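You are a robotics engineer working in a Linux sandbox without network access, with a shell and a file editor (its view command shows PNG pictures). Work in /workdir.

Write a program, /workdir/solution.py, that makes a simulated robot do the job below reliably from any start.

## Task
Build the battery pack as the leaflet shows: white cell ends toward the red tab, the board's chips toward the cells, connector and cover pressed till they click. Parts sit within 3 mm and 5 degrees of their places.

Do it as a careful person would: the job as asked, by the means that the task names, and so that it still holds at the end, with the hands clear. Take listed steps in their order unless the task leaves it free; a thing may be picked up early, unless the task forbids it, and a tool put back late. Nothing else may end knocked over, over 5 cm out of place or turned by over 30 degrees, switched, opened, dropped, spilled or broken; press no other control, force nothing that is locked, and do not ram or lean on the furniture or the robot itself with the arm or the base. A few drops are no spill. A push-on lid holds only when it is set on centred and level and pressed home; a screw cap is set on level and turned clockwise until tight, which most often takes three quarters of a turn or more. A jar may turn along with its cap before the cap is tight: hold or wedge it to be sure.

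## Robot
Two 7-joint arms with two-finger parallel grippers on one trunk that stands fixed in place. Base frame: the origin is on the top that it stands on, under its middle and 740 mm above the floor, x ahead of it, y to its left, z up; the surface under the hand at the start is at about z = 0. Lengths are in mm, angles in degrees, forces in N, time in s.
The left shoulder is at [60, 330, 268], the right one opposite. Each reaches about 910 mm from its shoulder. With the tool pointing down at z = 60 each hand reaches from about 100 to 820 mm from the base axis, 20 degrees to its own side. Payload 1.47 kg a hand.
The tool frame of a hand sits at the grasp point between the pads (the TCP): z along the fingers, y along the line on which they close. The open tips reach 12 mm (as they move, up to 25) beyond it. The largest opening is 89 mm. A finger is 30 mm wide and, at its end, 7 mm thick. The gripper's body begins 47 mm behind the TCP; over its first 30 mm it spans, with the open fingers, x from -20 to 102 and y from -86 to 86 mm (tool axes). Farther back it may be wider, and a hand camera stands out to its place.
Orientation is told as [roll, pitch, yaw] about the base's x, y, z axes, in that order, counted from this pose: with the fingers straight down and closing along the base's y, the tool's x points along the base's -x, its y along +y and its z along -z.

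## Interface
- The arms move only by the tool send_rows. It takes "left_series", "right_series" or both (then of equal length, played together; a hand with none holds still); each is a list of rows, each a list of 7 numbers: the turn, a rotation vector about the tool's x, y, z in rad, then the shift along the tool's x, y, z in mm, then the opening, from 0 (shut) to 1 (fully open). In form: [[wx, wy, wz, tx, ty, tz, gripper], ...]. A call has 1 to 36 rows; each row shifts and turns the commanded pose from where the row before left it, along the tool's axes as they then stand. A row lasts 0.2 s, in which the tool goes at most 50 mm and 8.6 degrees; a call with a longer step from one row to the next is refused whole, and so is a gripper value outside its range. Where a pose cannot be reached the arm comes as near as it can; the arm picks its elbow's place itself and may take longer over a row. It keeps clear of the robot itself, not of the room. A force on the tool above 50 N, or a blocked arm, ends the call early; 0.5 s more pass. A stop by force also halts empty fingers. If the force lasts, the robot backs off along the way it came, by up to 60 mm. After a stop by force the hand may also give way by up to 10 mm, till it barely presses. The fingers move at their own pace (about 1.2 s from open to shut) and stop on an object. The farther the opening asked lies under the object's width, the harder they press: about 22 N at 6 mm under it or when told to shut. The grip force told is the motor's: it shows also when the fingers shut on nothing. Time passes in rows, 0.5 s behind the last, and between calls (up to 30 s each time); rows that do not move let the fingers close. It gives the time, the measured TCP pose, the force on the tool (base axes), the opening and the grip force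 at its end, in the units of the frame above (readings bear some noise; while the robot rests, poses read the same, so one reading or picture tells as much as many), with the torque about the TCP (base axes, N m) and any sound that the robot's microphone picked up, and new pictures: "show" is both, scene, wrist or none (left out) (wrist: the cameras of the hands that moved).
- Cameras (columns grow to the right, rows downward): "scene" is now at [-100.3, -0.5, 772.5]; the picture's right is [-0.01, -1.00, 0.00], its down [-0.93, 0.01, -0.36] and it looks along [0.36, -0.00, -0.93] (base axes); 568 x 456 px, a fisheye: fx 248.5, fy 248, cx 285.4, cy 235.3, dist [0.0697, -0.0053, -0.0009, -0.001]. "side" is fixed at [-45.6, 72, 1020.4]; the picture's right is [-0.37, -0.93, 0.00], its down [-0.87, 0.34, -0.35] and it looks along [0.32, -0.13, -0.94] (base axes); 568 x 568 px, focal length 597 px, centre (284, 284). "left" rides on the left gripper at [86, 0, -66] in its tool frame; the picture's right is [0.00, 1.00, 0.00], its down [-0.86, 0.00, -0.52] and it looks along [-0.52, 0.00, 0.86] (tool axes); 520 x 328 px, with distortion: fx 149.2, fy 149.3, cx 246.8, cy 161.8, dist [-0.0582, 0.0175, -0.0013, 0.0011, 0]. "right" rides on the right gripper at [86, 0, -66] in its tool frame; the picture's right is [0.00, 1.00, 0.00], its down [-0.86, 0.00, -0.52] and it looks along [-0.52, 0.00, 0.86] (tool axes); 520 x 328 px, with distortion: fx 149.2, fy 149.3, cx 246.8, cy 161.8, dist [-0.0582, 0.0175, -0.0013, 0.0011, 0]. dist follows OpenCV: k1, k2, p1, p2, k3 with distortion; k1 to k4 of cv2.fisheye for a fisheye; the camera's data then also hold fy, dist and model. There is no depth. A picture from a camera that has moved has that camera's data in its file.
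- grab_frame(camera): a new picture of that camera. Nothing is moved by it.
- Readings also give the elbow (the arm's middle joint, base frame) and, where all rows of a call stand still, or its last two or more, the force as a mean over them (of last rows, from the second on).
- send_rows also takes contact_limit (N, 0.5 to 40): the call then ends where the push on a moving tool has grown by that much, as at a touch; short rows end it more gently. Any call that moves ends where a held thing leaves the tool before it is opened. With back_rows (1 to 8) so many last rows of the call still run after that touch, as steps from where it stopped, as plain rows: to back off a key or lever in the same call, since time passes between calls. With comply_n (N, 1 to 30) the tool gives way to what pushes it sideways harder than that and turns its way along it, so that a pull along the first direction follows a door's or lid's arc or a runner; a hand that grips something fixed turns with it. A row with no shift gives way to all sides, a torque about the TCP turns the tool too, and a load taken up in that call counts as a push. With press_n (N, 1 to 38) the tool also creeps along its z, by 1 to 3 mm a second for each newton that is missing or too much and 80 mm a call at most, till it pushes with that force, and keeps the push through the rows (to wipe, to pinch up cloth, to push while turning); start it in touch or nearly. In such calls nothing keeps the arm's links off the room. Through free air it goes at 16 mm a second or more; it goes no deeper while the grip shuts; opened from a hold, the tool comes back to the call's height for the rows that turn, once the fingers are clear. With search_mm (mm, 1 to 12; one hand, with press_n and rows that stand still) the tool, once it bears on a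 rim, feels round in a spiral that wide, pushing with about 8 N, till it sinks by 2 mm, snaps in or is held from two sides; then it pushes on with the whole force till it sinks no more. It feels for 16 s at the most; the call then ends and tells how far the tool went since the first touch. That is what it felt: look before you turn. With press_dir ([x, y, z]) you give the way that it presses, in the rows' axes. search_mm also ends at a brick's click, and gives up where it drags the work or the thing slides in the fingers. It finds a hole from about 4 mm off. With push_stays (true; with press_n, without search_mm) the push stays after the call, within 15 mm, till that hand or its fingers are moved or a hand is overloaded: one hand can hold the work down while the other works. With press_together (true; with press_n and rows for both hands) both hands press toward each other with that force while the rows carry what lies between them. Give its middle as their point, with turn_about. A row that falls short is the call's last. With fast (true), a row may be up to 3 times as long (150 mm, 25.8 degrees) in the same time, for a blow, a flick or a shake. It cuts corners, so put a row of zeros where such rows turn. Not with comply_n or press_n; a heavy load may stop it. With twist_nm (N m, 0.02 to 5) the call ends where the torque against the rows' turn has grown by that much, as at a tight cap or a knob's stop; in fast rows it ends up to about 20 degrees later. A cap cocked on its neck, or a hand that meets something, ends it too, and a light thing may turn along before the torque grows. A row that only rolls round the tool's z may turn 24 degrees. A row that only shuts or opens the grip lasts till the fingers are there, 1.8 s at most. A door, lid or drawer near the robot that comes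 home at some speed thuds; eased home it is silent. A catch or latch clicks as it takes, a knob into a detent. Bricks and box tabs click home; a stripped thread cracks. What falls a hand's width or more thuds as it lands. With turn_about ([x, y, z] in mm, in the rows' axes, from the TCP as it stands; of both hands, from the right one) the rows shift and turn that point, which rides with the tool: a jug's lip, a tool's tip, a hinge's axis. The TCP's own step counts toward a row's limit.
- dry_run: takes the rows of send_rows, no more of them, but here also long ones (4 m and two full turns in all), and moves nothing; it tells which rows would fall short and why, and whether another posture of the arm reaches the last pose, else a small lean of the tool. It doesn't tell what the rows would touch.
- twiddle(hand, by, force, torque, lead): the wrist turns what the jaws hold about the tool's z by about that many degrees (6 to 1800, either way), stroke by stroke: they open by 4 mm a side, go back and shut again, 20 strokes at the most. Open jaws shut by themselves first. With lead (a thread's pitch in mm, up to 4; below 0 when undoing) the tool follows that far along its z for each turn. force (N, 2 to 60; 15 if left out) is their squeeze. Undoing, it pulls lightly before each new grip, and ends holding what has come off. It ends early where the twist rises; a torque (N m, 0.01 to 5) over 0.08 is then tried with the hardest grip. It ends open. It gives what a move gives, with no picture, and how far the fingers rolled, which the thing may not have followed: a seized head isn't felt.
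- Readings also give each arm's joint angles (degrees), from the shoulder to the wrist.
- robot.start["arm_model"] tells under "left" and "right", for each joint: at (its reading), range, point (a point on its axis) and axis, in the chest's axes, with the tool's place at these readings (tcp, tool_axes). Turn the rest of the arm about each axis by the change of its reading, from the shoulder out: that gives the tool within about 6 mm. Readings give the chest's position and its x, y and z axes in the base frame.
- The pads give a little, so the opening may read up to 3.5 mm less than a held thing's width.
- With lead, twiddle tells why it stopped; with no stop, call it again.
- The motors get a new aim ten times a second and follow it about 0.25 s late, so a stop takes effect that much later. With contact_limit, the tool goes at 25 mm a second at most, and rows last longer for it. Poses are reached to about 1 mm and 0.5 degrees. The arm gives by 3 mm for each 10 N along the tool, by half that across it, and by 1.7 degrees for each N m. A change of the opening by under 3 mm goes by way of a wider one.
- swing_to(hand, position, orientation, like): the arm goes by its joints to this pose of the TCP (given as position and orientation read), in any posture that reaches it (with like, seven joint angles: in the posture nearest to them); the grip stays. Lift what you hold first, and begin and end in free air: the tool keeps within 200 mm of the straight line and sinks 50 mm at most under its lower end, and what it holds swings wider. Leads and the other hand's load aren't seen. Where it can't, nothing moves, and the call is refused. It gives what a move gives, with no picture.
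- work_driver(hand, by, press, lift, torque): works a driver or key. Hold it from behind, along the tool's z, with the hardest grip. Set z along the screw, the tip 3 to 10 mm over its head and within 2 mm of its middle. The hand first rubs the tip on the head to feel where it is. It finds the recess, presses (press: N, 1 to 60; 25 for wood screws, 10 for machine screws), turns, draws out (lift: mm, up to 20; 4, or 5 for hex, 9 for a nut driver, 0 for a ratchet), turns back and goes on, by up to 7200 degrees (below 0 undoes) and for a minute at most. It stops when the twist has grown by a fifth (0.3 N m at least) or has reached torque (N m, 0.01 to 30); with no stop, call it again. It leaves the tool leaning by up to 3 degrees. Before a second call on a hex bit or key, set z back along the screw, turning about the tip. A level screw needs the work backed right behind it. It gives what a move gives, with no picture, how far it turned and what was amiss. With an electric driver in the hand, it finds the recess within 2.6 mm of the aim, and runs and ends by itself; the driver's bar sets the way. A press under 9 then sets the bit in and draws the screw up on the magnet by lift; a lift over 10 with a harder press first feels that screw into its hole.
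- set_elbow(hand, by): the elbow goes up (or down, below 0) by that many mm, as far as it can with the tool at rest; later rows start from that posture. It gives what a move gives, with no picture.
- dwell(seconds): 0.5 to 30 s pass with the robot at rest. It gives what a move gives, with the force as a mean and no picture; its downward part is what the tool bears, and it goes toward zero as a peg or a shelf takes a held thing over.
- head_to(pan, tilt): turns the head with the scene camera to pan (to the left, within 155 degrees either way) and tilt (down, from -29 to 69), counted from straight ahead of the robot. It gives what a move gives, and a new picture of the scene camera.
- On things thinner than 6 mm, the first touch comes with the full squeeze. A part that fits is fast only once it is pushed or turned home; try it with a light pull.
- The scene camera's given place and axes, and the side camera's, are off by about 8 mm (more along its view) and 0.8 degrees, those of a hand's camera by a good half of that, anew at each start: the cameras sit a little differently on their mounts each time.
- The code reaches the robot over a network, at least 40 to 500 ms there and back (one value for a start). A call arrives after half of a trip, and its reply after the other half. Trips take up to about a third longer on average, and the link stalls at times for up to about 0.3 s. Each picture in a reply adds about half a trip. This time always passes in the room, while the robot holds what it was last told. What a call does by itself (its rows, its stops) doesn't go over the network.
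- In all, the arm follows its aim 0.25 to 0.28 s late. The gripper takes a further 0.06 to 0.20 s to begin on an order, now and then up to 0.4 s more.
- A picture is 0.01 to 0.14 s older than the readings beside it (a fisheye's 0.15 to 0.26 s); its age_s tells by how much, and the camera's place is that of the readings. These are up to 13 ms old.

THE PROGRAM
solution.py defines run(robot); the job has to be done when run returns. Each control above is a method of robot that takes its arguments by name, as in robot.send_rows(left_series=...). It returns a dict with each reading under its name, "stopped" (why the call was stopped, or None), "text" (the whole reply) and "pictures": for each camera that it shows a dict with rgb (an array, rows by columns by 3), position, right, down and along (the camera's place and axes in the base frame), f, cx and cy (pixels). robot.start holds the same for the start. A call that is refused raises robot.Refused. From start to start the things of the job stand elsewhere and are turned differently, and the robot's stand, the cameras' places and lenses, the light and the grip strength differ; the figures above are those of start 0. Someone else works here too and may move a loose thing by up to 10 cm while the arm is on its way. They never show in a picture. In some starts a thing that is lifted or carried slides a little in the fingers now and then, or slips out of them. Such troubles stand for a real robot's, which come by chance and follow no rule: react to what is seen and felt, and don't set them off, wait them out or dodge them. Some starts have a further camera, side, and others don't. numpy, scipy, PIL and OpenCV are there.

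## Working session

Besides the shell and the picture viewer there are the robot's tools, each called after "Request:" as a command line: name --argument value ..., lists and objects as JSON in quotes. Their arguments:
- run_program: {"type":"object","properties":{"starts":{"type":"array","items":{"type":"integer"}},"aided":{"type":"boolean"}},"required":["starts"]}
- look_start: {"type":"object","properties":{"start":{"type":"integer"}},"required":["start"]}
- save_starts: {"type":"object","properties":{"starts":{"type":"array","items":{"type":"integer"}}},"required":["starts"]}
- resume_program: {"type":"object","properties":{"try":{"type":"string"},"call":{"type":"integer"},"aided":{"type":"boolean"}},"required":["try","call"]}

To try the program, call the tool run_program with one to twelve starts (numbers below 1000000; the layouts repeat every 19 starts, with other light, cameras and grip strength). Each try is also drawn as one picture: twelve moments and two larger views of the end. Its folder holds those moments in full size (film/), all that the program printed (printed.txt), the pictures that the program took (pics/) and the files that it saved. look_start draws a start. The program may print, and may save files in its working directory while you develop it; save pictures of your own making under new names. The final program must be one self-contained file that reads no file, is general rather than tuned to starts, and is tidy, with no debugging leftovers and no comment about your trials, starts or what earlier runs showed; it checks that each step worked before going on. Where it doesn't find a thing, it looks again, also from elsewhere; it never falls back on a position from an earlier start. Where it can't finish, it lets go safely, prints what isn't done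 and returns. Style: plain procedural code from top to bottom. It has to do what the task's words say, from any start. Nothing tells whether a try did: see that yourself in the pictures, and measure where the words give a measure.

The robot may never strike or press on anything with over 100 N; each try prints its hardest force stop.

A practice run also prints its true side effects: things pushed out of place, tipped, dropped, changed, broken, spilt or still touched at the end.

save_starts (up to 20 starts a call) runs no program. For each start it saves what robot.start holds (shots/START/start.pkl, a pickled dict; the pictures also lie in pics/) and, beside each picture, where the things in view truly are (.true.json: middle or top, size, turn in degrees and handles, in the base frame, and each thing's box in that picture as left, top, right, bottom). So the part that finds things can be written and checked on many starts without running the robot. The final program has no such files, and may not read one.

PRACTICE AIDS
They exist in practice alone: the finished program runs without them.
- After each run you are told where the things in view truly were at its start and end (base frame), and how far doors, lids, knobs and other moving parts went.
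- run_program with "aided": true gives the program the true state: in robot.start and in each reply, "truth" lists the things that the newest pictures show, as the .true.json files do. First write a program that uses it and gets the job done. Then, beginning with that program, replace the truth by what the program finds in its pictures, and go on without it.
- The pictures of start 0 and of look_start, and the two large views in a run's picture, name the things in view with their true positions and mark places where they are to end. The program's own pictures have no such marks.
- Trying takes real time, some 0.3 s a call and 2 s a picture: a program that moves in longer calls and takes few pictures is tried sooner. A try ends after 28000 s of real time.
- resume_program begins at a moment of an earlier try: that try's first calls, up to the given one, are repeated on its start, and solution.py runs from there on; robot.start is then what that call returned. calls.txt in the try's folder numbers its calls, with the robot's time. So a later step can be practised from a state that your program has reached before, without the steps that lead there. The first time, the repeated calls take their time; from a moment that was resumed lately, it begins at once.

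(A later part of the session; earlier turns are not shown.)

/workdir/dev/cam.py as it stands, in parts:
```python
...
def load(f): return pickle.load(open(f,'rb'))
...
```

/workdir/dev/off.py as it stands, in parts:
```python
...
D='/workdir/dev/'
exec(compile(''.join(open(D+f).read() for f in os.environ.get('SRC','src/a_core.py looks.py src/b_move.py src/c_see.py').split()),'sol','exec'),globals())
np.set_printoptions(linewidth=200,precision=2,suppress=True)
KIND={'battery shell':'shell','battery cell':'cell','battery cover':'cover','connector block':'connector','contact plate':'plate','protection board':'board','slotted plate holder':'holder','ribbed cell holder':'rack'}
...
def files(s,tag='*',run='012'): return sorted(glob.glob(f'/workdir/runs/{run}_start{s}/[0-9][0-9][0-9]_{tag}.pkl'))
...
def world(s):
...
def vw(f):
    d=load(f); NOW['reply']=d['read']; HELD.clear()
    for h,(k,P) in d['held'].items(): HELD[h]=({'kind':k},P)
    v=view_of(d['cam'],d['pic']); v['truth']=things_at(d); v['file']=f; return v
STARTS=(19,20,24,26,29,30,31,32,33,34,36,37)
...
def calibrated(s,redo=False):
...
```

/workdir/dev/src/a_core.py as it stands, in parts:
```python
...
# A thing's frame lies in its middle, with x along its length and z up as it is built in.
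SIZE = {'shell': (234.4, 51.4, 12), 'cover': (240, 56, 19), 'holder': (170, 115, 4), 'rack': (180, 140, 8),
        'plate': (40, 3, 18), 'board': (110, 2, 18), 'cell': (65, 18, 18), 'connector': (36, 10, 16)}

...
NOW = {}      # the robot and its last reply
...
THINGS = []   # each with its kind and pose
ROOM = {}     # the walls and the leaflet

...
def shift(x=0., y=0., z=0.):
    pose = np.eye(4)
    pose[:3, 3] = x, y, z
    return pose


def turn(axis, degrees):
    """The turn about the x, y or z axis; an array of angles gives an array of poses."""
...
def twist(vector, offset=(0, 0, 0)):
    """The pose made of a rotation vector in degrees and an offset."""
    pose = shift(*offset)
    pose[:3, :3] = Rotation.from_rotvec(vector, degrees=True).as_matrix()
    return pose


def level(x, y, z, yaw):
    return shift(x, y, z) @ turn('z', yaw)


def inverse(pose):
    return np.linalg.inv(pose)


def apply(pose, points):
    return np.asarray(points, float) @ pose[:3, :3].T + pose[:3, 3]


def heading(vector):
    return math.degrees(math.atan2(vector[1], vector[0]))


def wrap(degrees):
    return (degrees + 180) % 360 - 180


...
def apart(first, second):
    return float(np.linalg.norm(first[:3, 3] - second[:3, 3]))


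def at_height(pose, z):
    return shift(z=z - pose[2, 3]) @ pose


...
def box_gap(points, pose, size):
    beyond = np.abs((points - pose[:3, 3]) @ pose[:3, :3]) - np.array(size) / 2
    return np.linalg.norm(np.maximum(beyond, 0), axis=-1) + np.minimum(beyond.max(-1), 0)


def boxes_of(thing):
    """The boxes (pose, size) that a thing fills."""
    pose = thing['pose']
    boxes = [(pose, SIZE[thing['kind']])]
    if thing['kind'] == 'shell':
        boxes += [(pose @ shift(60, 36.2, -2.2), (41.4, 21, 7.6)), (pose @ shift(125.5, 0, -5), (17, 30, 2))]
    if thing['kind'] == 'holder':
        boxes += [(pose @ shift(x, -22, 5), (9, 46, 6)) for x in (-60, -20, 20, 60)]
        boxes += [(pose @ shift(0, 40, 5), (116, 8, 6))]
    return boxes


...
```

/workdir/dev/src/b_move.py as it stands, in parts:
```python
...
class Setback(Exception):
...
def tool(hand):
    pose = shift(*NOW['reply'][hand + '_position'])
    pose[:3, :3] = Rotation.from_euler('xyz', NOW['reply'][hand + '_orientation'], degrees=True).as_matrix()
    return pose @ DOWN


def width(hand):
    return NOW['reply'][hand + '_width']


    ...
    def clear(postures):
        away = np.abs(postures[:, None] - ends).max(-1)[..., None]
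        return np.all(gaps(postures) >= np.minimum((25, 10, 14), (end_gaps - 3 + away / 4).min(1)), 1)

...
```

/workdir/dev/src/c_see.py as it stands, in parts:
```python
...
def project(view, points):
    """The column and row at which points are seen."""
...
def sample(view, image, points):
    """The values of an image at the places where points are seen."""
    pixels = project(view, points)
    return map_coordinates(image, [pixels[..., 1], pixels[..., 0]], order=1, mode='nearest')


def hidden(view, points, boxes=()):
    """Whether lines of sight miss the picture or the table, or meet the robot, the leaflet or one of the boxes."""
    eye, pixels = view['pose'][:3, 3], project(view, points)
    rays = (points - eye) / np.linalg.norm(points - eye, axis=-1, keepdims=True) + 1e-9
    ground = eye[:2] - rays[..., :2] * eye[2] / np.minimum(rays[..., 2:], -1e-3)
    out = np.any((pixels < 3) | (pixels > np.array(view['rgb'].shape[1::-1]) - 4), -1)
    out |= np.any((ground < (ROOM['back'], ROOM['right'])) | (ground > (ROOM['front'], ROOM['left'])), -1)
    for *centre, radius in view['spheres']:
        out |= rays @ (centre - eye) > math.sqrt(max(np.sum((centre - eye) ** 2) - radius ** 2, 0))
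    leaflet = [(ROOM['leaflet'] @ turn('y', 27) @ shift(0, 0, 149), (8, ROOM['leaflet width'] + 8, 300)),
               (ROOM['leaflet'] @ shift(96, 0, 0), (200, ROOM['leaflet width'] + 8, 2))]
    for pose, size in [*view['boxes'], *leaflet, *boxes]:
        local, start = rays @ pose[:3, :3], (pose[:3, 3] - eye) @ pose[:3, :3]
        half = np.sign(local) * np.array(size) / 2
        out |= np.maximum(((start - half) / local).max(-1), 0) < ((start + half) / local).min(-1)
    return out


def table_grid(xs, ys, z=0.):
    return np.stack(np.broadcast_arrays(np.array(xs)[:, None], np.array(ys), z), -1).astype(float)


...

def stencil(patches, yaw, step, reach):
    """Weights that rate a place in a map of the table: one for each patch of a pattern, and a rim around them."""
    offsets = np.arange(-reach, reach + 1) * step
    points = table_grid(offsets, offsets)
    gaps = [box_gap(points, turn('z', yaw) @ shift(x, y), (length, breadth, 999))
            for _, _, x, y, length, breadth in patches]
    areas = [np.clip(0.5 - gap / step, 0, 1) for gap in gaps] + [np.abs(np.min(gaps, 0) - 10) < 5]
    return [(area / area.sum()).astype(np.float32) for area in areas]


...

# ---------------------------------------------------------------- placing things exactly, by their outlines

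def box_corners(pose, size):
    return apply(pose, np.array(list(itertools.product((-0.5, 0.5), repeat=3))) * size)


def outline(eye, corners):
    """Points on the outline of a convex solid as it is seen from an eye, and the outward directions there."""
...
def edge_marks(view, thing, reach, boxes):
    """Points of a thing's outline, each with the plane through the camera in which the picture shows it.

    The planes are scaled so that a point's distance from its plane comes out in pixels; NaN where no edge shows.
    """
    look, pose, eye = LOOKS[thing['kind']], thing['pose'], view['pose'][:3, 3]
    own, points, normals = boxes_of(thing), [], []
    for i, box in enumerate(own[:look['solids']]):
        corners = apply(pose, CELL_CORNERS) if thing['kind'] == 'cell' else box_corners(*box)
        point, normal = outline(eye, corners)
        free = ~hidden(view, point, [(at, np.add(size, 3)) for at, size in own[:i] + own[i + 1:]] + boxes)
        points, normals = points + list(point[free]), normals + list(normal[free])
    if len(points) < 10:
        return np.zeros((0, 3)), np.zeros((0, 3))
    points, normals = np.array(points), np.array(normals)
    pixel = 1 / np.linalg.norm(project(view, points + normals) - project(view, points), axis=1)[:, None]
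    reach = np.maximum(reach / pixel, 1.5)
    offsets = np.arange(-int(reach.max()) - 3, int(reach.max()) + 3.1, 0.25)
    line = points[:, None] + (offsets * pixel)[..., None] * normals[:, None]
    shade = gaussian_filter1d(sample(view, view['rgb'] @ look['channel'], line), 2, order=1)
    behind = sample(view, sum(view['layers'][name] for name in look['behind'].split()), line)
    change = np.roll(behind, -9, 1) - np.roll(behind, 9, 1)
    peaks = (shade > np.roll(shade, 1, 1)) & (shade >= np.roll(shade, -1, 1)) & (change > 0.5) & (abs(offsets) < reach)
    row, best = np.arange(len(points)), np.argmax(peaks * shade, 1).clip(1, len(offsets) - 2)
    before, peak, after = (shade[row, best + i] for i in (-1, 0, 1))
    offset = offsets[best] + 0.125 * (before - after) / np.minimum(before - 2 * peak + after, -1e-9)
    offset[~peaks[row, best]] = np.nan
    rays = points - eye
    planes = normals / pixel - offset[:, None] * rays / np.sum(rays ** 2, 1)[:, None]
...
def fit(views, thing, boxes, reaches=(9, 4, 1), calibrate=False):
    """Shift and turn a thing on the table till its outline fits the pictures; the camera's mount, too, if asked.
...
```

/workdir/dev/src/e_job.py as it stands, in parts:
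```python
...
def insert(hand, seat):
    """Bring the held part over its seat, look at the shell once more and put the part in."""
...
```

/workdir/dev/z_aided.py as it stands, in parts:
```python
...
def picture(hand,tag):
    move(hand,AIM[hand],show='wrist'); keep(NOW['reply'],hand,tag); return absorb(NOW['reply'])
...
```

View /workdir/tmp/a.png

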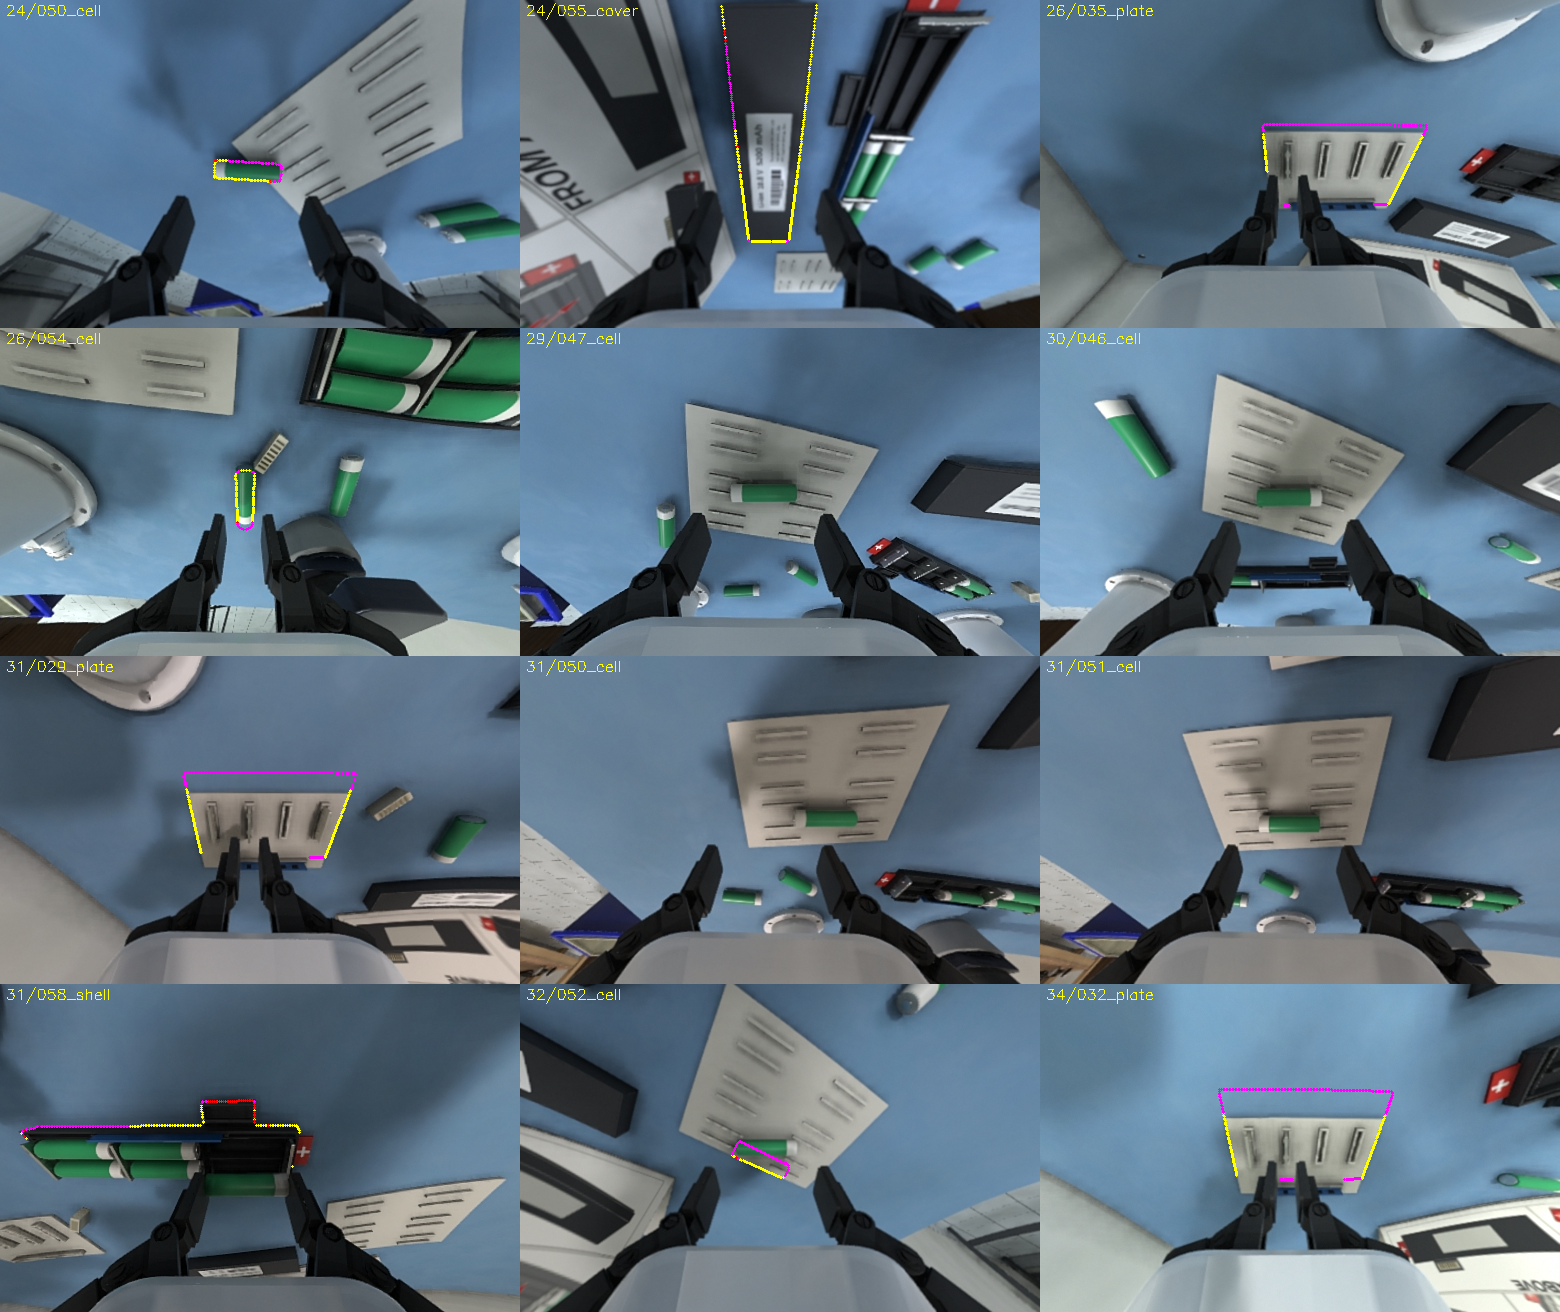

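```bash
cd /workdir/dev; export OMP_NUM_THREADS=1; cat > /tmp/s.py <<'E'
import sys; sys.path.insert(0,'/workdir/dev')
from off import *
n=0
for s in STARTS:
    for f in files(s,'shell'):
        d=load(f); NOW['reply']=d['read']
        for h,(k,P) in d['held'].items():
            c=[o for o in d['truth'] if KIND.get(o['name'])==k and o['centre'][2]>21]
            if not c: continue
            o=min(c,key=lambda o:np.linalg.norm(o['centre']-tool(h)[:3,3])); e=apply(inverse(tool(h)),o['centre'])-P[:3,3]; n+=1
            if np.abs(e).max()>1.4 or o.get('tilt',0)>1: print(f[23:-10],k,e,'tilt',o.get('tilt'),o['foot_top_z'],'w',width(h))
print(n)
E
python3 /tmp/s.py
```

```text
20/042 cell [ 1.07 -0.18 -1.2 ] tilt 3 [27.0, 46.0] w 64.8
20/045 cell [-0.35  0.33 -0.1 ] tilt 175 [27.0, 46.0] w 65.0
20/052 cell [-0.2   0.47  0.1 ] tilt 2 [27.0, 46.0] w 64.5
20/056 cell [ 0.43 -0.51  2.1 ] tilt 15 [22.0, 45.0] w 64.8
20/069 cover [-0.28  0.08  6.6 ] tilt 0 [17.0, 37.0] w 56.7
24/048 cell [ 0.71  0.23 -0.1 ] tilt 102 [26.0, 47.0] w 64.8
24/051 cell [-0.25  0.48  0.1 ] tilt 7 [24.0, 50.0] w 65.5
26/041 cell [-0.4  -0.36  0.1 ] tilt 2 [26.0, 45.0] w 65.1
26/047 cell [-0.43 -0.03  2.1 ] tilt 120 [22.0, 46.0] w 65.1
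26/050 cell [-1.13  0.37  1.2 ] tilt 29 [23.0, 48.0] w 65.2
26/057 cell [0.83 0.06 0.5 ] tilt 45 [23.0, 49.0] w 64.7
29/048 cell [ 0.45  0.56 -0.4 ] tilt 11 [25.0, 47.0] w 65.3
29/060 cell [-0.65 -0.22  1.2 ] tilt 3 [25.0, 44.0] w 65.3
30/044 cell [1.47 0.32 0.  ] tilt 4 [26.0, 45.0] w 65.3
30/047 cell [-0.06 -0.16 -0.5 ] tilt 17 [26.0, 49.0] w 65.2
30/053 cell [ 0.35 -0.02  3.3 ] tilt 2 [23.0, 43.0] w 64.7
30/056 cell [-0.38 -0.62  0.7 ] tilt 2 [27.0, 46.0] w 65.0
30/059 cell [-0.71 -0.45 -0.1 ] tilt 2 [27.0, 46.0] w 64.8
31/042 cell [-0.24  0.39  0.1 ] tilt 2 [27.0, 45.0] w 64.7
31/045 cell [0.7  0.01 0.7 ] tilt 2 [27.0, 46.0] w 65.1
31/052 cell [ 0.33 -0.14 -0.2 ] tilt 6 [27.0, 47.0] w 64.9
31/058 cell [ 0.4  -0.13  2.6 ] tilt 2 [24.0, 43.0] w 64.7
31/064 cover [-0.02  0.1   5.  ] tilt 0 [19.0, 39.0] w 56.3
32/041 cell [-0.24  0.22  1.8 ] tilt 2 [24.0, 43.0] w 65.1
32/044 cell [0.86 0.55 0.1 ] tilt 96 [26.0, 46.0] w 64.7
32/056 cell [-0.36 -0.38  0.3 ] tilt 30 [22.0, 47.0] w 64.7
32/059 connector [ 0.14  0.31 -1.9 ] tilt 0 [22.0, 39.0] w 9.8
32/062 cover [-0.46  0.25  6.  ] tilt 0 [17.0, 38.0] w 56.2
33/033 plate [ 1.7   0.53 -0.8 ] tilt 0 [22.0, 41.0] w 2.7
33/042 cell [0.83 0.23 0.9 ] tilt 2 [27.0, 46.0] w 64.6
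33/045 cell [-0.47  0.33 -1.8 ] tilt 1 [28.0, 47.0] w 64.7
33/051 cell [ 0.37 -0.3  -0.7 ] tilt 3 [28.0, 46.0] w 64.8
33/054 cell [ 0.2 -0.2  2.5] tilt 105 [22.0, 44.0] w 64.7
34/036 plate [-0.5   0.46 -1.7 ] tilt 0 [23.0, 41.0] w 2.9
34/054 cell [-1.41 -0.32  0.4 ] tilt 47 [22.0, 48.0] w 65.1
34/057 cell [ 0.57 -0.49 -0.4 ] tilt 15 [25.0, 47.0] w 65.0
36/033 plate [0.61 0.39 1.8 ] tilt 0 [20.0, 38.0] w 2.5
36/042 board [-1.24  0.41  2.3 ] tilt 0 [19.0, 38.0] w 1.8
36/048 cell [ 0.23 -0.24  0.3 ] tilt 3 [27.0, 46.0] w 64.5
36/054 cell [-0.7   0.05  0.6 ] tilt 6 [25.0, 45.0] w 65.1
37/048 cell [-0.08 -0.21 -0.6 ] tilt 12 [26.0, 48.0] w 64.8
37/057 cell [-0.39  0.27  0.  ] tilt 14 [26.0, 48.0] w 64.7
37/060 connector [-0.29 -0.37 -0.6 ] tilt 2 [21.0, 38.0] w 9.8
126
```

```bash
cd /workdir/dev; python3 - <<'E'
s=open('src/c_see.py').read()
s=s.replace('''    leaflet = [(ROOM['leaflet'] @ turn('y', 27) @ shift(0, 0, 149), (8, ROOM['leaflet width'] + 8, 300)),
               (ROOM['leaflet'] @ shift(96, 0, 0), (200, ROOM['leaflet width'] + 8, 2))]
    for pose, size in [*view['boxes'], *leaflet, *boxes]:''','''    for pose, size in [*view['boxes'], *boxes]:''')
s=s.replace("or meet the robot, the leaflet or one of the boxes","or meet the robot or one of the boxes")
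a=s.index("def stencil"); b=s.index("# ---------------------------------------------------------------- placing things")
s=s[:a]+'''def layer(view, names):
    return sum(view['layers'][name] for name in names.split())


def stencil(patches, yaw, offsets):
    """The weights that each patch of a pattern, and the rim around them all, gives to a map of the table."""
    points, step = table_grid(offsets, offsets), offsets[1] - offsets[0]
    gaps = [box_gap(points, turn('z', yaw) @ shift(x, y), (length, breadth, 999))
            for _, _, x, y, length, breadth in patches]
    areas = [np.clip(0.5 - gap / step, 0, 1) for gap in gaps] + [np.abs(np.min(gaps, 0) - 10) < 5]
    return [(area / area.sum()).astype(np.float32) for area in areas]


def matches(view, kind, centre, radius, boxes):
    """The poses, the best first, at which a picture's colours fit the look of a kind of thing."""
    look = LOOKS[kind]
    patches, colours = look['patches'], [*look['patches'], look['rim']]
    extent = max(math.hypot(abs(x) + length / 2, abs(y) + breadth / 2) for *_, x, y, length, breadth in patches)
    step = 4 if extent > 80 else 2
    reach = int((extent + 15) / step)
    ends = np.clip(np.add(centre, [[-radius], [radius]]), (ROOM['back'], ROOM['right']), (ROOM['front'], ROOM['left']))
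    points = table_grid(*(np.arange(low - reach * step, high + (reach + 1) * step, step) for low, high in ends.T),
                        look['height'])
    seen = ~hidden(view, points, boxes)
    maps = [(weight * (2 * sample(view, layer(view, names), points) - 1) * seen).astype(np.float32)
            for names, weight, *_ in colours]
    yaws = np.arange(*look['yaws'], 4 if extent > 50 else 10)
    scores = np.array([sum(cv2.matchTemplate(colour, area, cv2.TM_CCORR) for colour, area
                           in zip(maps, stencil(patches, yaw, np.arange(-reach, reach + 1) * step))) for yaw in yaws])
    best, places, found = scores.max(0) / sum(weight for _, weight, *_ in colours), points[reach:-reach, reach:-reach], []
    while best.max() > look['least'] and len(found) < look['count']:
        i, j = np.unravel_index(np.argmax(best), best.shape)
        found.append(level(*places[i, j], yaws[np.argmax(scores[:, i, j])]))
        SCORES.append(best[i, j])
        best[box_gap(places, found[-1], SIZE[kind]) < 5] = -1
    return found


'''+s[b:]
s=s.replace("""behind = sample(view, sum(view['layers'][name] for name in look['behind'].split()), line)""","""behind = sample(view, layer(view, 'table pale dark' if cell else 'table'), line)""")
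s=s.replace("""sample(view, view['rgb'] @ look['channel'], line)""","""sample(view, view['rgb'] @ ((1, -2, 1) if cell else (-1, 0, 1)), line)""")
s=s.replace("""    look, pose, eye = LOOKS[thing['kind']], thing['pose'], view['pose'][:3, 3]
""","""    pose, eye, cell = thing['pose'], view['pose'][:3, 3], thing['kind'] == 'cell'
""")
s=s.replace("""own[:look['solids']]):
        corners = apply(pose, CELL_CORNERS) if thing['kind'] == 'cell' else box_corners(*box)
        point, normal = outline(eye, corners)""","""own[:2 if thing['kind'] == 'shell' else 1]):
        point, normal = outline(eye, apply(pose, GREEN_SLEEVE) if cell else box_corners(*box))""")
s+='''

# ---------------------------------------------------------------- keeping track of things

def of_kind(kind):
    return [thing for thing in THINGS if thing['kind'] == kind]


def forget(thing):
    THINGS[:] = [other for other in THINGS if other is not thing]


def screens(kind, margin):
    """The boxes of what may hide a kind of thing or be mistaken for it."""
    boxes = [box for thing in THINGS if thing['kind'] != kind
             and (kind != 'cell' or thing['kind'] in ('leaflet', 'shell')) for box in boxes_of(thing)]
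    return [(pose, np.add(size, 2 * margin)) for pose, size in boxes]


def rest_on_table(view, kind, pose):
    """Slide a sighting along the line of sight till it rests on what lies there."""
    eye, place = view['pose'][:3, 3], pose[:3, 3]
    tops = [SIZE[thing['kind']][2] for thing in THINGS if thing['kind'] in ('holder', 'rack', 'cover', 'shell')
            and thing['kind'] != kind and box_gap(place, thing['pose'], (*SIZE[thing['kind']][:2], 99)) < 0]
    height = max(tops, default=0) + SIZE[kind][2] / 2
    return shift(*(eye - place) * (height - place[2]) / (eye[2] - place[2])) @ pose


def track(view, thing, reaches):
    """Fit a thing's outline near its known pose. Tells whether that worked; if not, the pose stays."""
    trial = dict(thing)
    share, hold = fit([view], trial, screens(thing['kind'], 1.5), reaches)
    thing['q'] = share, hold; thing.update({k: trial[k] for k in ('err', 'marks') if k in trial})
    if share > 0.45 and hold > 3:
        thing['pose'] = trial['pose']
    return share > 0.45 and hold > 3


def notice(view, kind, centre=(0, 0), radius=1000):
    """Bring what is known of a kind of thing in line with a picture. Returns the things that were placed exactly."""
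    boxes, stale, exact = screens(kind, 1), of_kind(kind), []
    for pose in matches(view, kind, centre, radius, boxes):
        thing = min(stale, key=lambda thing: apart(thing['pose'], pose), default=None)
        if thing is None or (LOOKS[kind]['count'] > 1 and apart(thing['pose'], pose) > 25):
            thing = {'kind': kind}
            THINGS.append(thing)
        elif LOOKS[kind]['yaws'] == (0, 180) and thing['pose'][:3, 0] @ pose[:3, 0] < 0:
            pose = pose @ turn('z', 180)
        stale = [other for other in stale if other is not thing]
        thing['pose'] = rest_on_table(view, kind, pose)
        if track(view, thing, (9, 4, 1)):
            exact.append(thing)
    for thing in stale:
        points = apply(thing['pose'], np.linspace((-0.5, 0, 0), (0.5, 0, 0), 7) * SIZE[kind])
        if math.dist(thing['pose'][:2, 3], centre) < radius - 15 and not hidden(view, points, boxes).any():
            forget(thing)
    return exact


def measure_table(view):
    """Find the table's edges; the walls stand along the right one and the front one."""
    ROOM.update(back=-400, front=1000, right=-1000, left=1000)
    xs, ys = np.arange(-400, 1000, 4), np.arange(-1000, 1000, 4)
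    points = table_grid(xs, ys)
    blue = (sample(view, layer(view, 'table'), points) > 0.5) & ~hidden(view, points)
    blue = cv2.morphologyEx(blue.astype(np.uint8), cv2.MORPH_OPEN, np.ones((9, 9), np.uint8))
    xs, ys = xs[blue.sum(1) > 25], ys[blue.sum(0) > 20]
    ROOM.update(back=xs[0], front=xs[-1], right=ys[0], left=ys[-1])
'''
open('src/c_see.py','w').write(s)
s=open('src/a_core.py').read()
s=s.replace("'rack': (180, 140, 8),","'rack': (180, 140, 4),").replace("'connector': (36, 10, 16)}","'connector': (36, 10, 16),\n        'leaflet': (193, 420, 0)}")
s=s.replace("""    if thing['kind'] == 'holder':
""","""        boxes += [(pose @ level(*middle, yaws[0]), SIZE[kind]) for kind, middle, yaws in SEATED]
    if thing['kind'] == 'leaflet':
        boxes = [(pose @ turn('y', 27) @ shift(1, 0, 149), (2, 420, 298)), (pose @ shift(100, 0, 0), (186, 416, 1))]
    if thing['kind'] == 'holder':
""")
s=s.replace("ROOM = {} ","SEATED = []   # the seats that are filled\nROOM = {} ")
open('src/a_core.py','w').write(s)
E
cat > looks.py <<'E'

MOUNT = {}
TABLE = {}
SCORES = []
LOOKS = {
    'leaflet': {'height': 0, 'yaws': (-8, 9), 'least': 0.3, 'count': 1, 'rim': ('table', 1),
                'patches': [('pale dark green red', 1, 25, 0, 50, 420)]},
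    'shell': {'height': 6, 'yaws': (0, 360), 'least': 0.3, 'count': 1, 'rim': ('table', 0.5),
              'patches': [('dark green navy', 1, 0, 0, 234, 51), ('red', 0.25, 126, 0, 14, 28), ('dark pale', 0.15, 60, 36, 41, 21)]},
    'cover': {'height': 13, 'yaws': (0, 180), 'least': 0.45, 'count': 1, 'rim': ('table', 0.4),
              'patches': [('dark', 0.4, 90, 0, 60, 56), ('dark', 0.4, -90, 0, 60, 56), ('pale', 0.4, 0, 0, 100, 32), ('pale dark', 0.1, 0, 0, 240, 56)]},
    'holder': {'height': 4, 'yaws': (0, 360), 'least': 0.3, 'count': 1, 'rim': ('table', 0.7),
               'patches': [('pale', 1, 0, 0, 170, 115), ('navy dark table', 0.25, 0, 40, 110, 8)]},
    'rack': {'height': 4, 'yaws': (0, 180), 'least': 0.4, 'count': 1, 'rim': ('table', 0.7), 'patches': [('pale green', 1, 0, 0, 180, 140)]},
    'cell': {'height': 10, 'yaws': (0, 360), 'least': 0.45, 'count': 6, 'rim': ('table pale dark', 0.3),
             'patches': [('green', 1, -4.5, 0, 56, 15), ('pale', 0.2, 28, 0, 9, 15)]},
    'connector': {'height': 9, 'yaws': (0, 180), 'least': 0.5, 'count': 1, 'rim': ('table', 1), 'patches': [('pale dark', 1, 0, 0, 36, 10)]},
}
GREEN_SLEEVE = np.array([(x, 9 * math.cos(a), 9 * math.sin(a)) for x in (-32.5, 23.5) for a in np.arange(20) * math.pi / 10])
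E
cat > ev2.py <<'E'
from off import *
ims=[]
for s in STARTS:
    W=world(s); L=ROOM['leaflet']; THINGS.clear(); ROOM.update(back=-400,front=1000,right=-1000,left=1000); t0=time.time()
    v=vw(files(s)[0]); measure_table(v); out=''; sc=[]
    for k in LOOKS:
        SCORES.clear(); notice(v,k); sc.append('%.2f'%min(SCORES) if SCORES else '-')
    S=[t for t in W if t['kind']=='shell'][0]['pose']; C=at_height(S,0)@inverse(at_height(of_kind('shell')[0]['pose'],0)); W.append({'kind':'leaflet','pose':L})
    errs=[]
    for t in THINGS:
        P=C@t['pose']; u=min((u for u in W if u['kind']==t['kind']),key=lambda u:apart(u['pose'],P),default=None)
        if u is None: out+=' ?'+t['kind']; continue
        a=heading((inverse(u['pose'])@P)[:3,0]); a=wrap(2*a)/2 if LOOKS[t['kind']]['yaws']==(0,180) else a; d=apart(u['pose'],P); errs.append(d)
        if d>7 or abs(a)>6 or t['q'][0]<.45: out+=' %s(%.0f,%.0f,q%.1f)'%(t['kind'],d,a,t['q'][0])
        if d<30: u['ok']=1
    print(s,'room',[ROOM[k] for k in('back','front','right','left')].__repr__().replace('np.int64',''),'sc',*sc,'C %.0f'%apart(S,of_kind('shell')[0]['pose']),'med %.1f'%np.median(errs),out,'MISS',[(u['kind'],*np.round(u['pose'][:2,3]).astype(int).tolist()) for u in W if 'ok' not in u and u['kind'] in LOOKS],'%.0fs'%(time.time()-t0))
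E
export OMP_NUM_THREADS=1; python3 ev2.py
```

```text
19 room [(-76), (724), (-704), (520)] sc 0.34 0.58 0.68 0.74 0.98 0.81 0.92 C 16 med 7.7  leaflet(173,1,q0.0) cover(4,2,q0.4) rack(7,-0,q1.0) cell(8,1,q0.9) cell(10,0,q0.8) cell(9,-1,q0.7) cell(13,-1,q0.8) cell(14,0,q0.8) MISS [('leaflet', 514, -87)] 16sTraceback (most recent call last):
  File "/workdir/dev/ev2.py", line 8, in <module>
    S=[t for t in W if t['kind']=='shell'][0]['pose']; C=at_height(S,0)@inverse(at_height(of_kind('shell')[0]['pose'],0)); W.append({'kind':'leaflet','pose':L})
                                                                                          ~~~~~~~~~~~~~~~~^^^
IndexError: list index out of range
```

```bash
cd /workdir/dev; python3 - <<'E'
s=open('looks.py').read()
s=s.replace("""'rim': ('table', 1),
                'patches': [('pale dark green red', 1, 25, 0, 50, 420)]}""","""'rim': ('table', 0),
                'patches': [('pale dark green red', 1, 25, 0, 50, 420), ('table', 0.6, -12, 0, 24, 420), ('table', 0.3, 20, 235, 40, 40), ('table', 0.3, 20, -235, 40, 40)]}""")
open('looks.py','w').write(s)
s=open('src/c_see.py').read()
s=s.replace("track(view, thing, (9, 4, 1))","track(view, thing, (16, 8, 4, 1) if SIZE[kind][0] > 150 else (8, 4, 1))")
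s=s.replace("yaws = np.arange(*look['yaws'], 4 if extent > 50 else 10)","yaws = np.arange(*look['yaws'], 4 if extent > 50 else 12)")
open('src/c_see.py','w').write(s)
s=open('ev2.py').read()
s=s.replace("for s in STARTS:","for s in STARTS[int(sys.argv[1])::2]:").replace("C=at_height(S,0)@inverse(at_height(of_kind('shell')[0]['pose'],0))","C=at_height(S,0)@inverse(at_height(of_kind('shell')[0]['pose'],0)); C=shift(*(S-of_kind('shell')[0]['pose'])[:2,3])")
s=s.replace("[ROOM[k] for k in('back','front','right','left')].__repr__().replace('np.int64','')","*[ROOM[k] for k in('back','front','right','left')]")
open('ev2.py','w').write(s)
E
export OMP_NUM_THREADS=1; python3 ev2.py 0 > /tmp/o0 2>&1 & python3 ev2.py 1 >/tmp/o1 2>&1; wait; cat /tmp/o0 /tmp/o1
```

```text
19 room -76 724 -704 520 sc 0.58 0.58 - 0.74 0.98 0.85 0.91 C 16 med 7.7  leaflet(96,-7,q0.1) rack(8,0,q1.0) cell(11,-0,q0.8) cell(7,1,q0.9) cell(9,1,q0.8) cell(9,-0,q0.7) MISS [('cell', 495, 131), ('cell', 539, 158), ('cover', 465, -108), ('leaflet', 514, -87)] 15s
24 room -180 616 -616 608 sc 0.90 0.65 0.83 0.73 0.89 0.81 0.97 C 13 med 5.6  holder(7,-1,q0.9) cell(7,-0,q0.8) cell(8,0,q0.8) cell(19,-180,q0.7) MISS [] 15s
29 room -140 668 -660 572 sc 0.92 0.72 0.87 0.78 0.98 0.87 0.93 C 17 med 3.4  MISS [] 16s
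31 room -144 668 -584 660 sc 0.81 0.75 0.84 0.78 0.97 0.82 0.98 C 15 med 3.7  cell(7,0,q0.8) cell(10,-0,q0.8) cell(17,3,q0.8) MISS [('cell', 181, 417)] 15s
33 room -68 736 -632 600 sc 0.84 0.72 0.85 0.76 0.96 0.76 0.98 C 3 med 5.7  cell(7,1,q0.8) cell(10,1,q0.8) cell(9,-179,q0.8) cell(10,1,q0.7) cell(9,1,q0.8) cell(7,1,q0.8) MISS [] 16s
36 room -128 704 -592 676 sc 0.82 0.80 0.90 0.75 0.96 0.86 0.98 C 6 med 3.1  leaflet(9,-0,q0.8) cell(20,-2,q0.8) cell(18,0,q0.8) MISS [('cell', 110, 419)] 17s
20 room -116 700 -704 548 sc 0.65 0.69 0.81 0.71 0.97 0.64 0.64 C 22 med 3.9  cell(10,0,q0.8) cell(13,0,q0.8) cell(16,1,q1.0) connector(180,-72,q0.6) MISS [('connector', 232, -399)] 16s
26 room -216 592 -676 572 sc 0.88 0.66 0.84 0.60 0.97 0.70 0.98 C 10 med 1.6  cell(9,-1,q0.8) MISS [('cell', 98, -7)] 15s
30 room -76 744 -728 524 sc 0.78 0.78 0.84 0.77 0.97 0.84 0.98 C 8 med 4.9  leaflet(8,1,q0.8) holder(7,1,q0.9) cell(12,-0,q0.8) MISS [] 16s
32 room -136 688 -548 720 sc 0.85 0.80 0.92 0.73 0.90 0.86 0.98 C 9 med 5.7  leaflet(7,-0,q0.8) cell(16,-1,q0.8) cell(10,-0,q0.9) cell(12,0,q0.8) MISS [('cell', 165, 389)] 16s
34 room -72 736 -632 612 sc 0.90 0.71 0.83 0.70 0.97 0.83 0.96 C 3 med 1.2  cell(9,1,q0.8) MISS [('cell', 158, 373)] 15s
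37 room -136 704 -736 540 sc 0.76 0.73 0.87 0.70 0.98 0.82 0.68 C 13 med 7.9  leaflet(9,0,q0.8) holder(8,1,q0.6) cell(13,0,q0.9) cell(8,1,q0.9) cell(8,0,q0.9) cell(9,1,q1.0) connector(8,4,q0.8) MISS [] 17s
```

```bash
cd /workdir/dev; python3 - <<'E'
s=open('looks.py').read()
s=s.replace("""[('pale dark green red', 1, 25, 0, 50, 420), ('table', 0.6, -12, 0, 24, 420), ('table', 0.3, 20, 235, 40, 40), ('table', 0.3, 20, -235, 40, 40)]""",
"""[('pale dark green red', 1, 60, 0, 120, 420), ('pale', 0.5, 6, 0, 12, 420), ('table dark green', 0.7, -8, 0, 16, 420), ('table', 0.4, 30, 235, 60, 40), ('table', 0.4, 30, -235, 60, 40)]""")
open('looks.py','w').write(s)
s=open('src/c_see.py').read()
s=s.replace("""def track(view, thing, reaches):""","""def track(views, thing, reaches):""").replace("fit([view], trial,","fit(views, trial,").replace("track(view, thing, (16","track([view], thing, (16")
open('src/c_see.py','w').write(s)
E
cat > ev3.py <<'E'
from off import *
def align_scene(view, seen):
    ends = [np.array([(-0.5,0,0),(0.5,0,0)])*SIZE[t['kind']] for t,_ in seen]
    now=np.vstack([apply(t['pose'],e) for (t,_),e in zip(seen,ends)]); then=np.vstack([apply(p,e) for (_,p),e in zip(seen,ends)])
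    def errors(change):
        moved={**view,'pose':view['pose']@twist(change[:3],change[3:])}
        return np.r_[(project(moved,now)-project(view,then)).ravel(),change/(3,3,3,30,30,30)]
    x=least_squares(errors,np.zeros(6),loss='soft_l1',f_scale=.5).x
    MOUNT['scene']=MOUNT['scene']@twist(x[:3],x[3:]); return x
def report(W):
    out=''; errs=[]
    for u in W: u.pop('ok',0)
    for t in THINGS:
        P=t['pose']; u=min((u for u in W if u['kind']==t['kind']),key=lambda u:apart(u['pose'],P),default=None)
        if u is None: out+=' ?'+t['kind']; continue
        a=heading((inverse(u['pose'])@P)[:3,0]); a=wrap(2*a)/2 if LOOKS[t['kind']]['yaws']==(0,180) else a; d=apart(u['pose'],P); errs.append(d)
        if d>4 or abs(a)>6: out+=' %s(%.0f,%.0f,q%.1f)'%(t['kind'],d,a,t['q'][0])
        if d<30: u['ok']=1
    return 'med %.1f'%np.median(errs)+out+' MISS '+str([(u['kind'],*np.round(u['pose'][:2,3]).astype(int).tolist()) for u in W if 'ok' not in u and u['kind'] in LOOKS])
for s in STARTS[1:][int(sys.argv[1])::2]:
    if s in (30,34): continue
    W,_=calibrated(s); W.append({'kind':'leaflet','pose':ROOM['leaflet']}); THINGS.clear(); ROOM.update(back=-400,front=1000,right=-1000,left=1000); t0=time.time()
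    v=vw(files(s)[0]); measure_table(v)
    for k in LOOKS: notice(v,k)
    seen=[(t,t['pose']) for t in THINGS if SIZE[t['kind']][0]>150]
    V=[vw(g) for g in files(s,'cal')][:8]; sh=of_kind('shell')[0]; old=sh['pose']; notice(V[1],'shell',old[:2,3],60); track(V,sh,(4,1))
    for t in THINGS:
        if t is not sh: t['pose']=shift(*(sh['pose']-old)[:3,3])@t['pose']
    seen=[(t,p) for t,p in seen if track(V,t,(20,10,4,1))]
    x=align_scene(v,seen); v=vw(files(s)[0]); measure_table(v)
    for k in LOOKS: notice(v,k)
    print(s,[t['kind'][:2] for t,_ in seen],x,report(W),flush=True)
    for f in files(s,'view'):
        v=vw(f)
        for k in ('cell','connector'): notice(v,k,tool(v['camera'])[:2,3],250)
        r=report(W)
        if '(' in r.split('MISS')[0] or f==files(s,'view')[-1]: print('     ',f[-12:-9],r)
E
export OMP_NUM_THREADS=1; python3 ev3.py 0 > /tmp/o0 2>&1 & python3 ev3.py 1 >/tmp/o1 2>&1; wait; cat /tmp/o0 /tmp/o1 | cut -c1-200 | awk '{k=$0; sub(/^ +[0-9]+ med [0-9.]+/,"",k); if(k!=p)print; p=k}'
```

```text
20 ['le', 'sh', 'co', 'ho', 'ra'] [-0.49  0.67 -0.14  7.34  6.95 -2.87] med 2.7 cell(10,0,q0.8) cell(10,0,q0.8) cell(16,1,q1.0) cell(7,-0,q0.7) connector(12,-63,q0.5) MISS []
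      002 med 2.6 cell(10,0,q0.8) cell(10,0,q0.8) cell(16,1,q1.0) cell(7,-0,q0.7) MISS []
      004 med 2.3 cell(10,0,q0.8) cell(10,0,q0.8) cell(16,1,q1.0) MISS []
      005 med 2.0 cell(10,0,q0.8) cell(10,0,q0.8) cell(12,0,q0.7) MISS []
      014 med 1.8 cell(5,-1,q0.8) cell(10,0,q0.8) cell(12,0,q0.7) MISS []
      015 med 1.4 cell(10,0,q0.8) cell(12,0,q0.7) MISS []
      016 med 1.8 cell(4,-0,q0.8) cell(12,0,q0.7) cell(7,-1,q0.8) MISS []
      017 med 1.6 cell(5,-6,q0.8) cell(4,0,q0.7) cell(7,-1,q0.8) MISS []
26 ['le', 'sh', 'co', 'ho', 'ra'] [-0.    0.07 -0.14  4.54  6.56 -3.9 ] med 2.1 holder(26,-0,q0.3) cell(7,-0,q0.8) cell(8,-1,q0.8) MISS [('cell', 98, -7)]
      002 med 2.2 holder(26,-0,q0.3) cell(7,-0,q0.8) cell(8,-1,q0.8) connector(375,-52,q0.5) MISS [('cell', 98, -7), ('connector', 120, 78)]
      003 med 2.2 holder(26,-0,q0.3) cell(7,-0,q0.8) cell(8,-1,q0.8) connector(508,-52,q0.5) MISS [('cell', 98, -7), ('connector', 120, 78)]
      004 med 2.1 holder(26,-0,q0.3) cell(7,-0,q0.8) cell(8,-1,q0.8) cell(11,-1,q0.6) MISS []
      005 med 2.1 holder(26,-0,q0.3) cell(4,-1,q0.8) cell(8,-1,q0.8) cell(11,-1,q0.6) MISS []
      014 med 2.1 holder(26,-0,q0.3) cell(5,-0,q0.9) cell(11,-1,q0.6) MISS []
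      015 med 2.1 holder(26,-0,q0.3) cell(6,0,q1.0) cell(11,-1,q0.6) MISS []
      016 med 2.0 holder(26,-0,q0.3) cell(6,0,q1.0) cell(8,-3,q0.8) cell(10,-0,q1.0) MISS []
      017 med 4.4 holder(26,-0,q0.3) cell(9,0,q0.8) cell(6,0,q1.0) cell(14,2,q0.8) cell(8,-3,q0.8) cell(10,-0,q1.0) MISS []
32 ['le', 'sh', 'co', 'ho', 'ra'] [ 0.12 -0.11  0.14 -2.26 -1.94 11.19] med 3.4 leaflet(4,-0,q0.8) cell(14,-1,q0.8) cell(8,0,q0.9) MISS [('cell', 165, 389)]
      002 med 2.7 leaflet(4,-0,q0.8) cell(14,-1,q0.8) cell(8,0,q0.9) MISS [('cell', 165, 389)]
      014 med 3.6 leaflet(4,-0,q0.8) cell(6,1,q0.8) cell(6,-1,q0.6) cell(11,2,q1.0) cell(14,2,q0.9) MISS []
      015 med 2.6 leaflet(4,-0,q0.8) cell(6,1,q0.8) cell(5,0,q1.0) MISS []
      016 med 2.6 leaflet(4,-0,q0.8) cell(6,1,q0.8) cell(6,0,q0.8) MISS []
      017 med 3.2 leaflet(4,-0,q0.8) cell(6,1,q0.8) cell(6,1,q0.8) MISS []
37 ['le', 'sh', 'co', 'ho', 'ra'] [-0.37  0.3   0.77  8.81 -3.46  7.77] med 5.2 leaflet(5,-1,q0.8) holder(5,-0,q0.8) cell(13,-0,q0.9) cell(9,-1,q0.9) cell(6,0,q0.8) cell(8,-1,q0.9) cell(5,-0,q1.0) con
      002 med 4.9 leaflet(5,-1,q0.8) holder(5,-0,q0.8) cell(13,-0,q0.9) cell(9,-1,q0.9) cell(6,0,q0.8) cell(8,-1,q0.9) cell(5,-0,q1.0) MISS []
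      004 med 3.4 leaflet(5,-1,q0.8) holder(5,-0,q0.8) cell(13,-0,q0.9) cell(9,-1,q0.9) cell(11,1,q1.0) MISS []
      005 med 4.1 leaflet(5,-1,q0.8) holder(5,-0,q0.8) cell(13,-0,q0.9) cell(9,-1,q0.9) cell(7,0,q0.6) cell(11,1,q1.0) MISS []
      014 med 3.0 leaflet(5,-1,q0.8) holder(5,-0,q0.8) cell(7,0,q0.6) cell(11,1,q1.0) MISS []
      015 med 4.2 leaflet(5,-1,q0.8) holder(5,-0,q0.8) cell(7,1,q1.0) cell(7,0,q0.6) cell(11,1,q1.0) connector(837,-59,q0.8) MISS [('connector', 213, -310)]
      016 med 3.9 leaflet(5,-1,q0.8) holder(5,-0,q0.8) cell(4,-0,q0.9) cell(7,0,q0.6) cell(6,-2,q0.8) connector(837,-59,q0.8) MISS [('connector', 213, -310)]
      017 med 3.9 leaflet(5,-1,q0.8) holder(5,-0,q0.8) cell(4,1,q0.7) cell(10,-0,q0.5) cell(6,-2,q0.8) connector(433,25,q0.9) MISS [('connector', 213, -310)]
24 ['le', 'sh', 'co', 'ho', 'ra'] [ 0.44  0.39 -0.64 -5.99 -4.74 -5.2 ] med 3.5 cell(6,0,q0.8) cell(6,1,q0.9) cell(5,0,q0.8) cell(5,1,q0.8) cell(15,-180,q0.7) MISS []
      002 med 3.5 cell(6,0,q0.8) cell(6,1,q0.9) cell(5,0,q0.8) cell(5,1,q0.8) cell(15,-180,q0.7) MISS []
      004 med 2.8 cell(6,0,q0.8) cell(5,0,q0.8) cell(6,-1,q0.8) cell(15,-180,q0.7) MISS []
      014 med 3.5 cell(6,0,q0.8) cell(5,0,q0.8) cell(6,-1,q0.8) cell(4,-2,q0.9) MISS []
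      015 med 3.5 cell(6,0,q0.8) cell(5,0,q0.8) cell(6,-1,q0.8) cell(12,-178,q0.8) MISS []
      016 med 3.5 cell(5,1,q0.9) cell(11,-0,q0.8) cell(12,-178,q0.8) MISS []
      017 med 3.5 cell(12,0,q0.6) cell(8,-1,q0.4) cell(12,-178,q0.8) connector(236,-35,q0.3) MISS [('connector', 18, -118)]
29 ['le', 'sh', 'co', 'ho', 'ra'] [ 0.34  0.13  0.53  6.31 -8.6  -0.56] med 2.9 cell(6,0,q0.8) cell(5,1,q0.9) cell(8,-0,q0.9) cell(4,-0,q0.8) cell(6,0,q0.8) MISS []
      002 med 2.9 cell(6,0,q0.8) cell(5,1,q0.9) cell(8,-0,q0.9) cell(4,-0,q0.8) cell(6,0,q0.8) MISS []
      004 med 2.5 cell(5,1,q0.9) cell(8,-0,q0.9) cell(4,-0,q0.8) cell(6,0,q0.8) MISS []
      005 med 2.5 cell(5,1,q0.9) cell(8,-0,q0.9) cell(11,179,q0.8) cell(4,-0,q0.8) cell(6,0,q0.8) MISS []
      014 med 1.7 cell(9,-0,q0.8) cell(8,-0,q0.9) cell(5,-0,q0.8) MISS []
      015 med 2.1 cell(6,-2,q0.7) cell(18,0,q0.9) cell(5,-0,q0.8) MISS []
      016 med 2.1 cell(9,-0,q0.8) cell(18,0,q0.9) cell(5,-0,q0.8) MISS []
      017 med 2.1 cell(9,-0,q1.0) cell(9,-0,q0.8) cell(5,-0,q0.8) MISS []
31 ['le', 'sh', 'co', 'ho', 'ra'] [ 0.35  0.2  -0.59  1.83 -7.4   5.79] med 1.4 cell(3,-179,q0.8) cell(4,1,q0.8) cell(6,1,q0.9) cell(16,4,q0.8) MISS [('cell', 181, 417)]
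      002 med 1.4 cell(3,-179,q0.8) cell(4,1,q0.8) cell(6,1,q0.9) cell(16,4,q0.8) MISS [('cell', 181, 417)]
      004 med 1.8 cell(3,-179,q0.8) cell(6,1,q0.9) cell(16,4,q0.8) MISS [('cell', 181, 417)]
      005 med 1.1 cell(3,-179,q0.8) cell(10,-0,q0.7) cell(6,1,q0.9) cell(16,4,q0.8) MISS [('cell', 181, 417)]
      014 med 1.5 cell(5,1,q0.8) cell(10,-0,q0.7) cell(11,-0,q0.8) cell(4,-1,q0.9) cell(10,-4,q0.6) MISS []
      015 med 1.4 cell(16,179,q0.8) cell(10,-0,q0.7) cell(11,-0,q0.8) cell(5,-1,q0.8) MISS []
      016 med 1.7 cell(16,179,q0.8) cell(11,-0,q0.8) cell(8,-1,q0.8) MISS []
      017 med 2.2 cell(16,179,q0.8) cell(14,-1,q0.8) cell(11,-0,q0.8) cell(8,-1,q0.8) MISS []
33 ['le', 'sh', 'co', 'ho', 'ra'] [-0.03  0.12  0.39 -5.55 -2.44 -8.14] med 2.3 cell(7,0,q0.8) cell(10,0,q0.8) cell(15,0,q0.8) cell(7,1,q0.8) cell(4,0,q0.8) MISS []
      002 med 2.3 cell(7,0,q0.8) cell(10,0,q0.8) cell(15,0,q0.8) cell(7,1,q0.8) cell(4,0,q0.8) MISS []
      004 med 2.3 cell(6,-1,q0.8) cell(10,0,q0.8) cell(15,0,q0.8) cell(7,1,q0.8) cell(4,0,q0.8) MISS []
      005 med 2.3 cell(10,0,q0.8) cell(15,0,q0.8) cell(15,-2,q0.8) cell(4,0,q0.8) MISS []
      014 med 2.3 cell(10,0,q0.8) cell(9,-180,q0.9) cell(10,1,q0.8) MISS []
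      016 med 2.1 cell(9,-180,q0.9) cell(10,1,q0.8) MISS []
      017 med 2.1 cell(17,-1,q0.7) cell(6,-1,q0.7) cell(10,1,q0.8) MISS []
36 ['le', 'sh', 'co', 'ho', 'ra'] [-0.31 -0.39 -0.46  6.12  1.58  3.1 ] med 1.8 cell(14,-1,q0.8) cell(15,1,q0.8) MISS [('cell', 110, 419)]
      002 med 1.8 cell(14,-1,q0.8) cell(15,1,q0.8) MISS [('cell', 110, 419)]
      004 med 1.8 cell(12,-0,q0.8) cell(14,-1,q0.8) cell(15,1,q0.8) MISS [('cell', 110, 419)]
      005 med 1.8 cell(9,-1,q0.8) cell(14,-1,q0.8) cell(15,1,q0.8) MISS [('cell', 110, 419)]
      014 med 1.8 cell(9,-1,q0.8) cell(7,1,q0.8) cell(6,1,q0.8) MISS [('cell', 110, 419)]
      015 med 2.1 cell(9,-1,q0.8) cell(7,1,q0.8) cell(6,1,q0.8) cell(6,-1,q0.8) MISS []
      016 med 3.2 cell(9,-0,q0.8) cell(10,-0,q0.8) cell(7,1,q0.8) cell(6,1,q0.8) cell(6,-1,q0.8) MISS []
```

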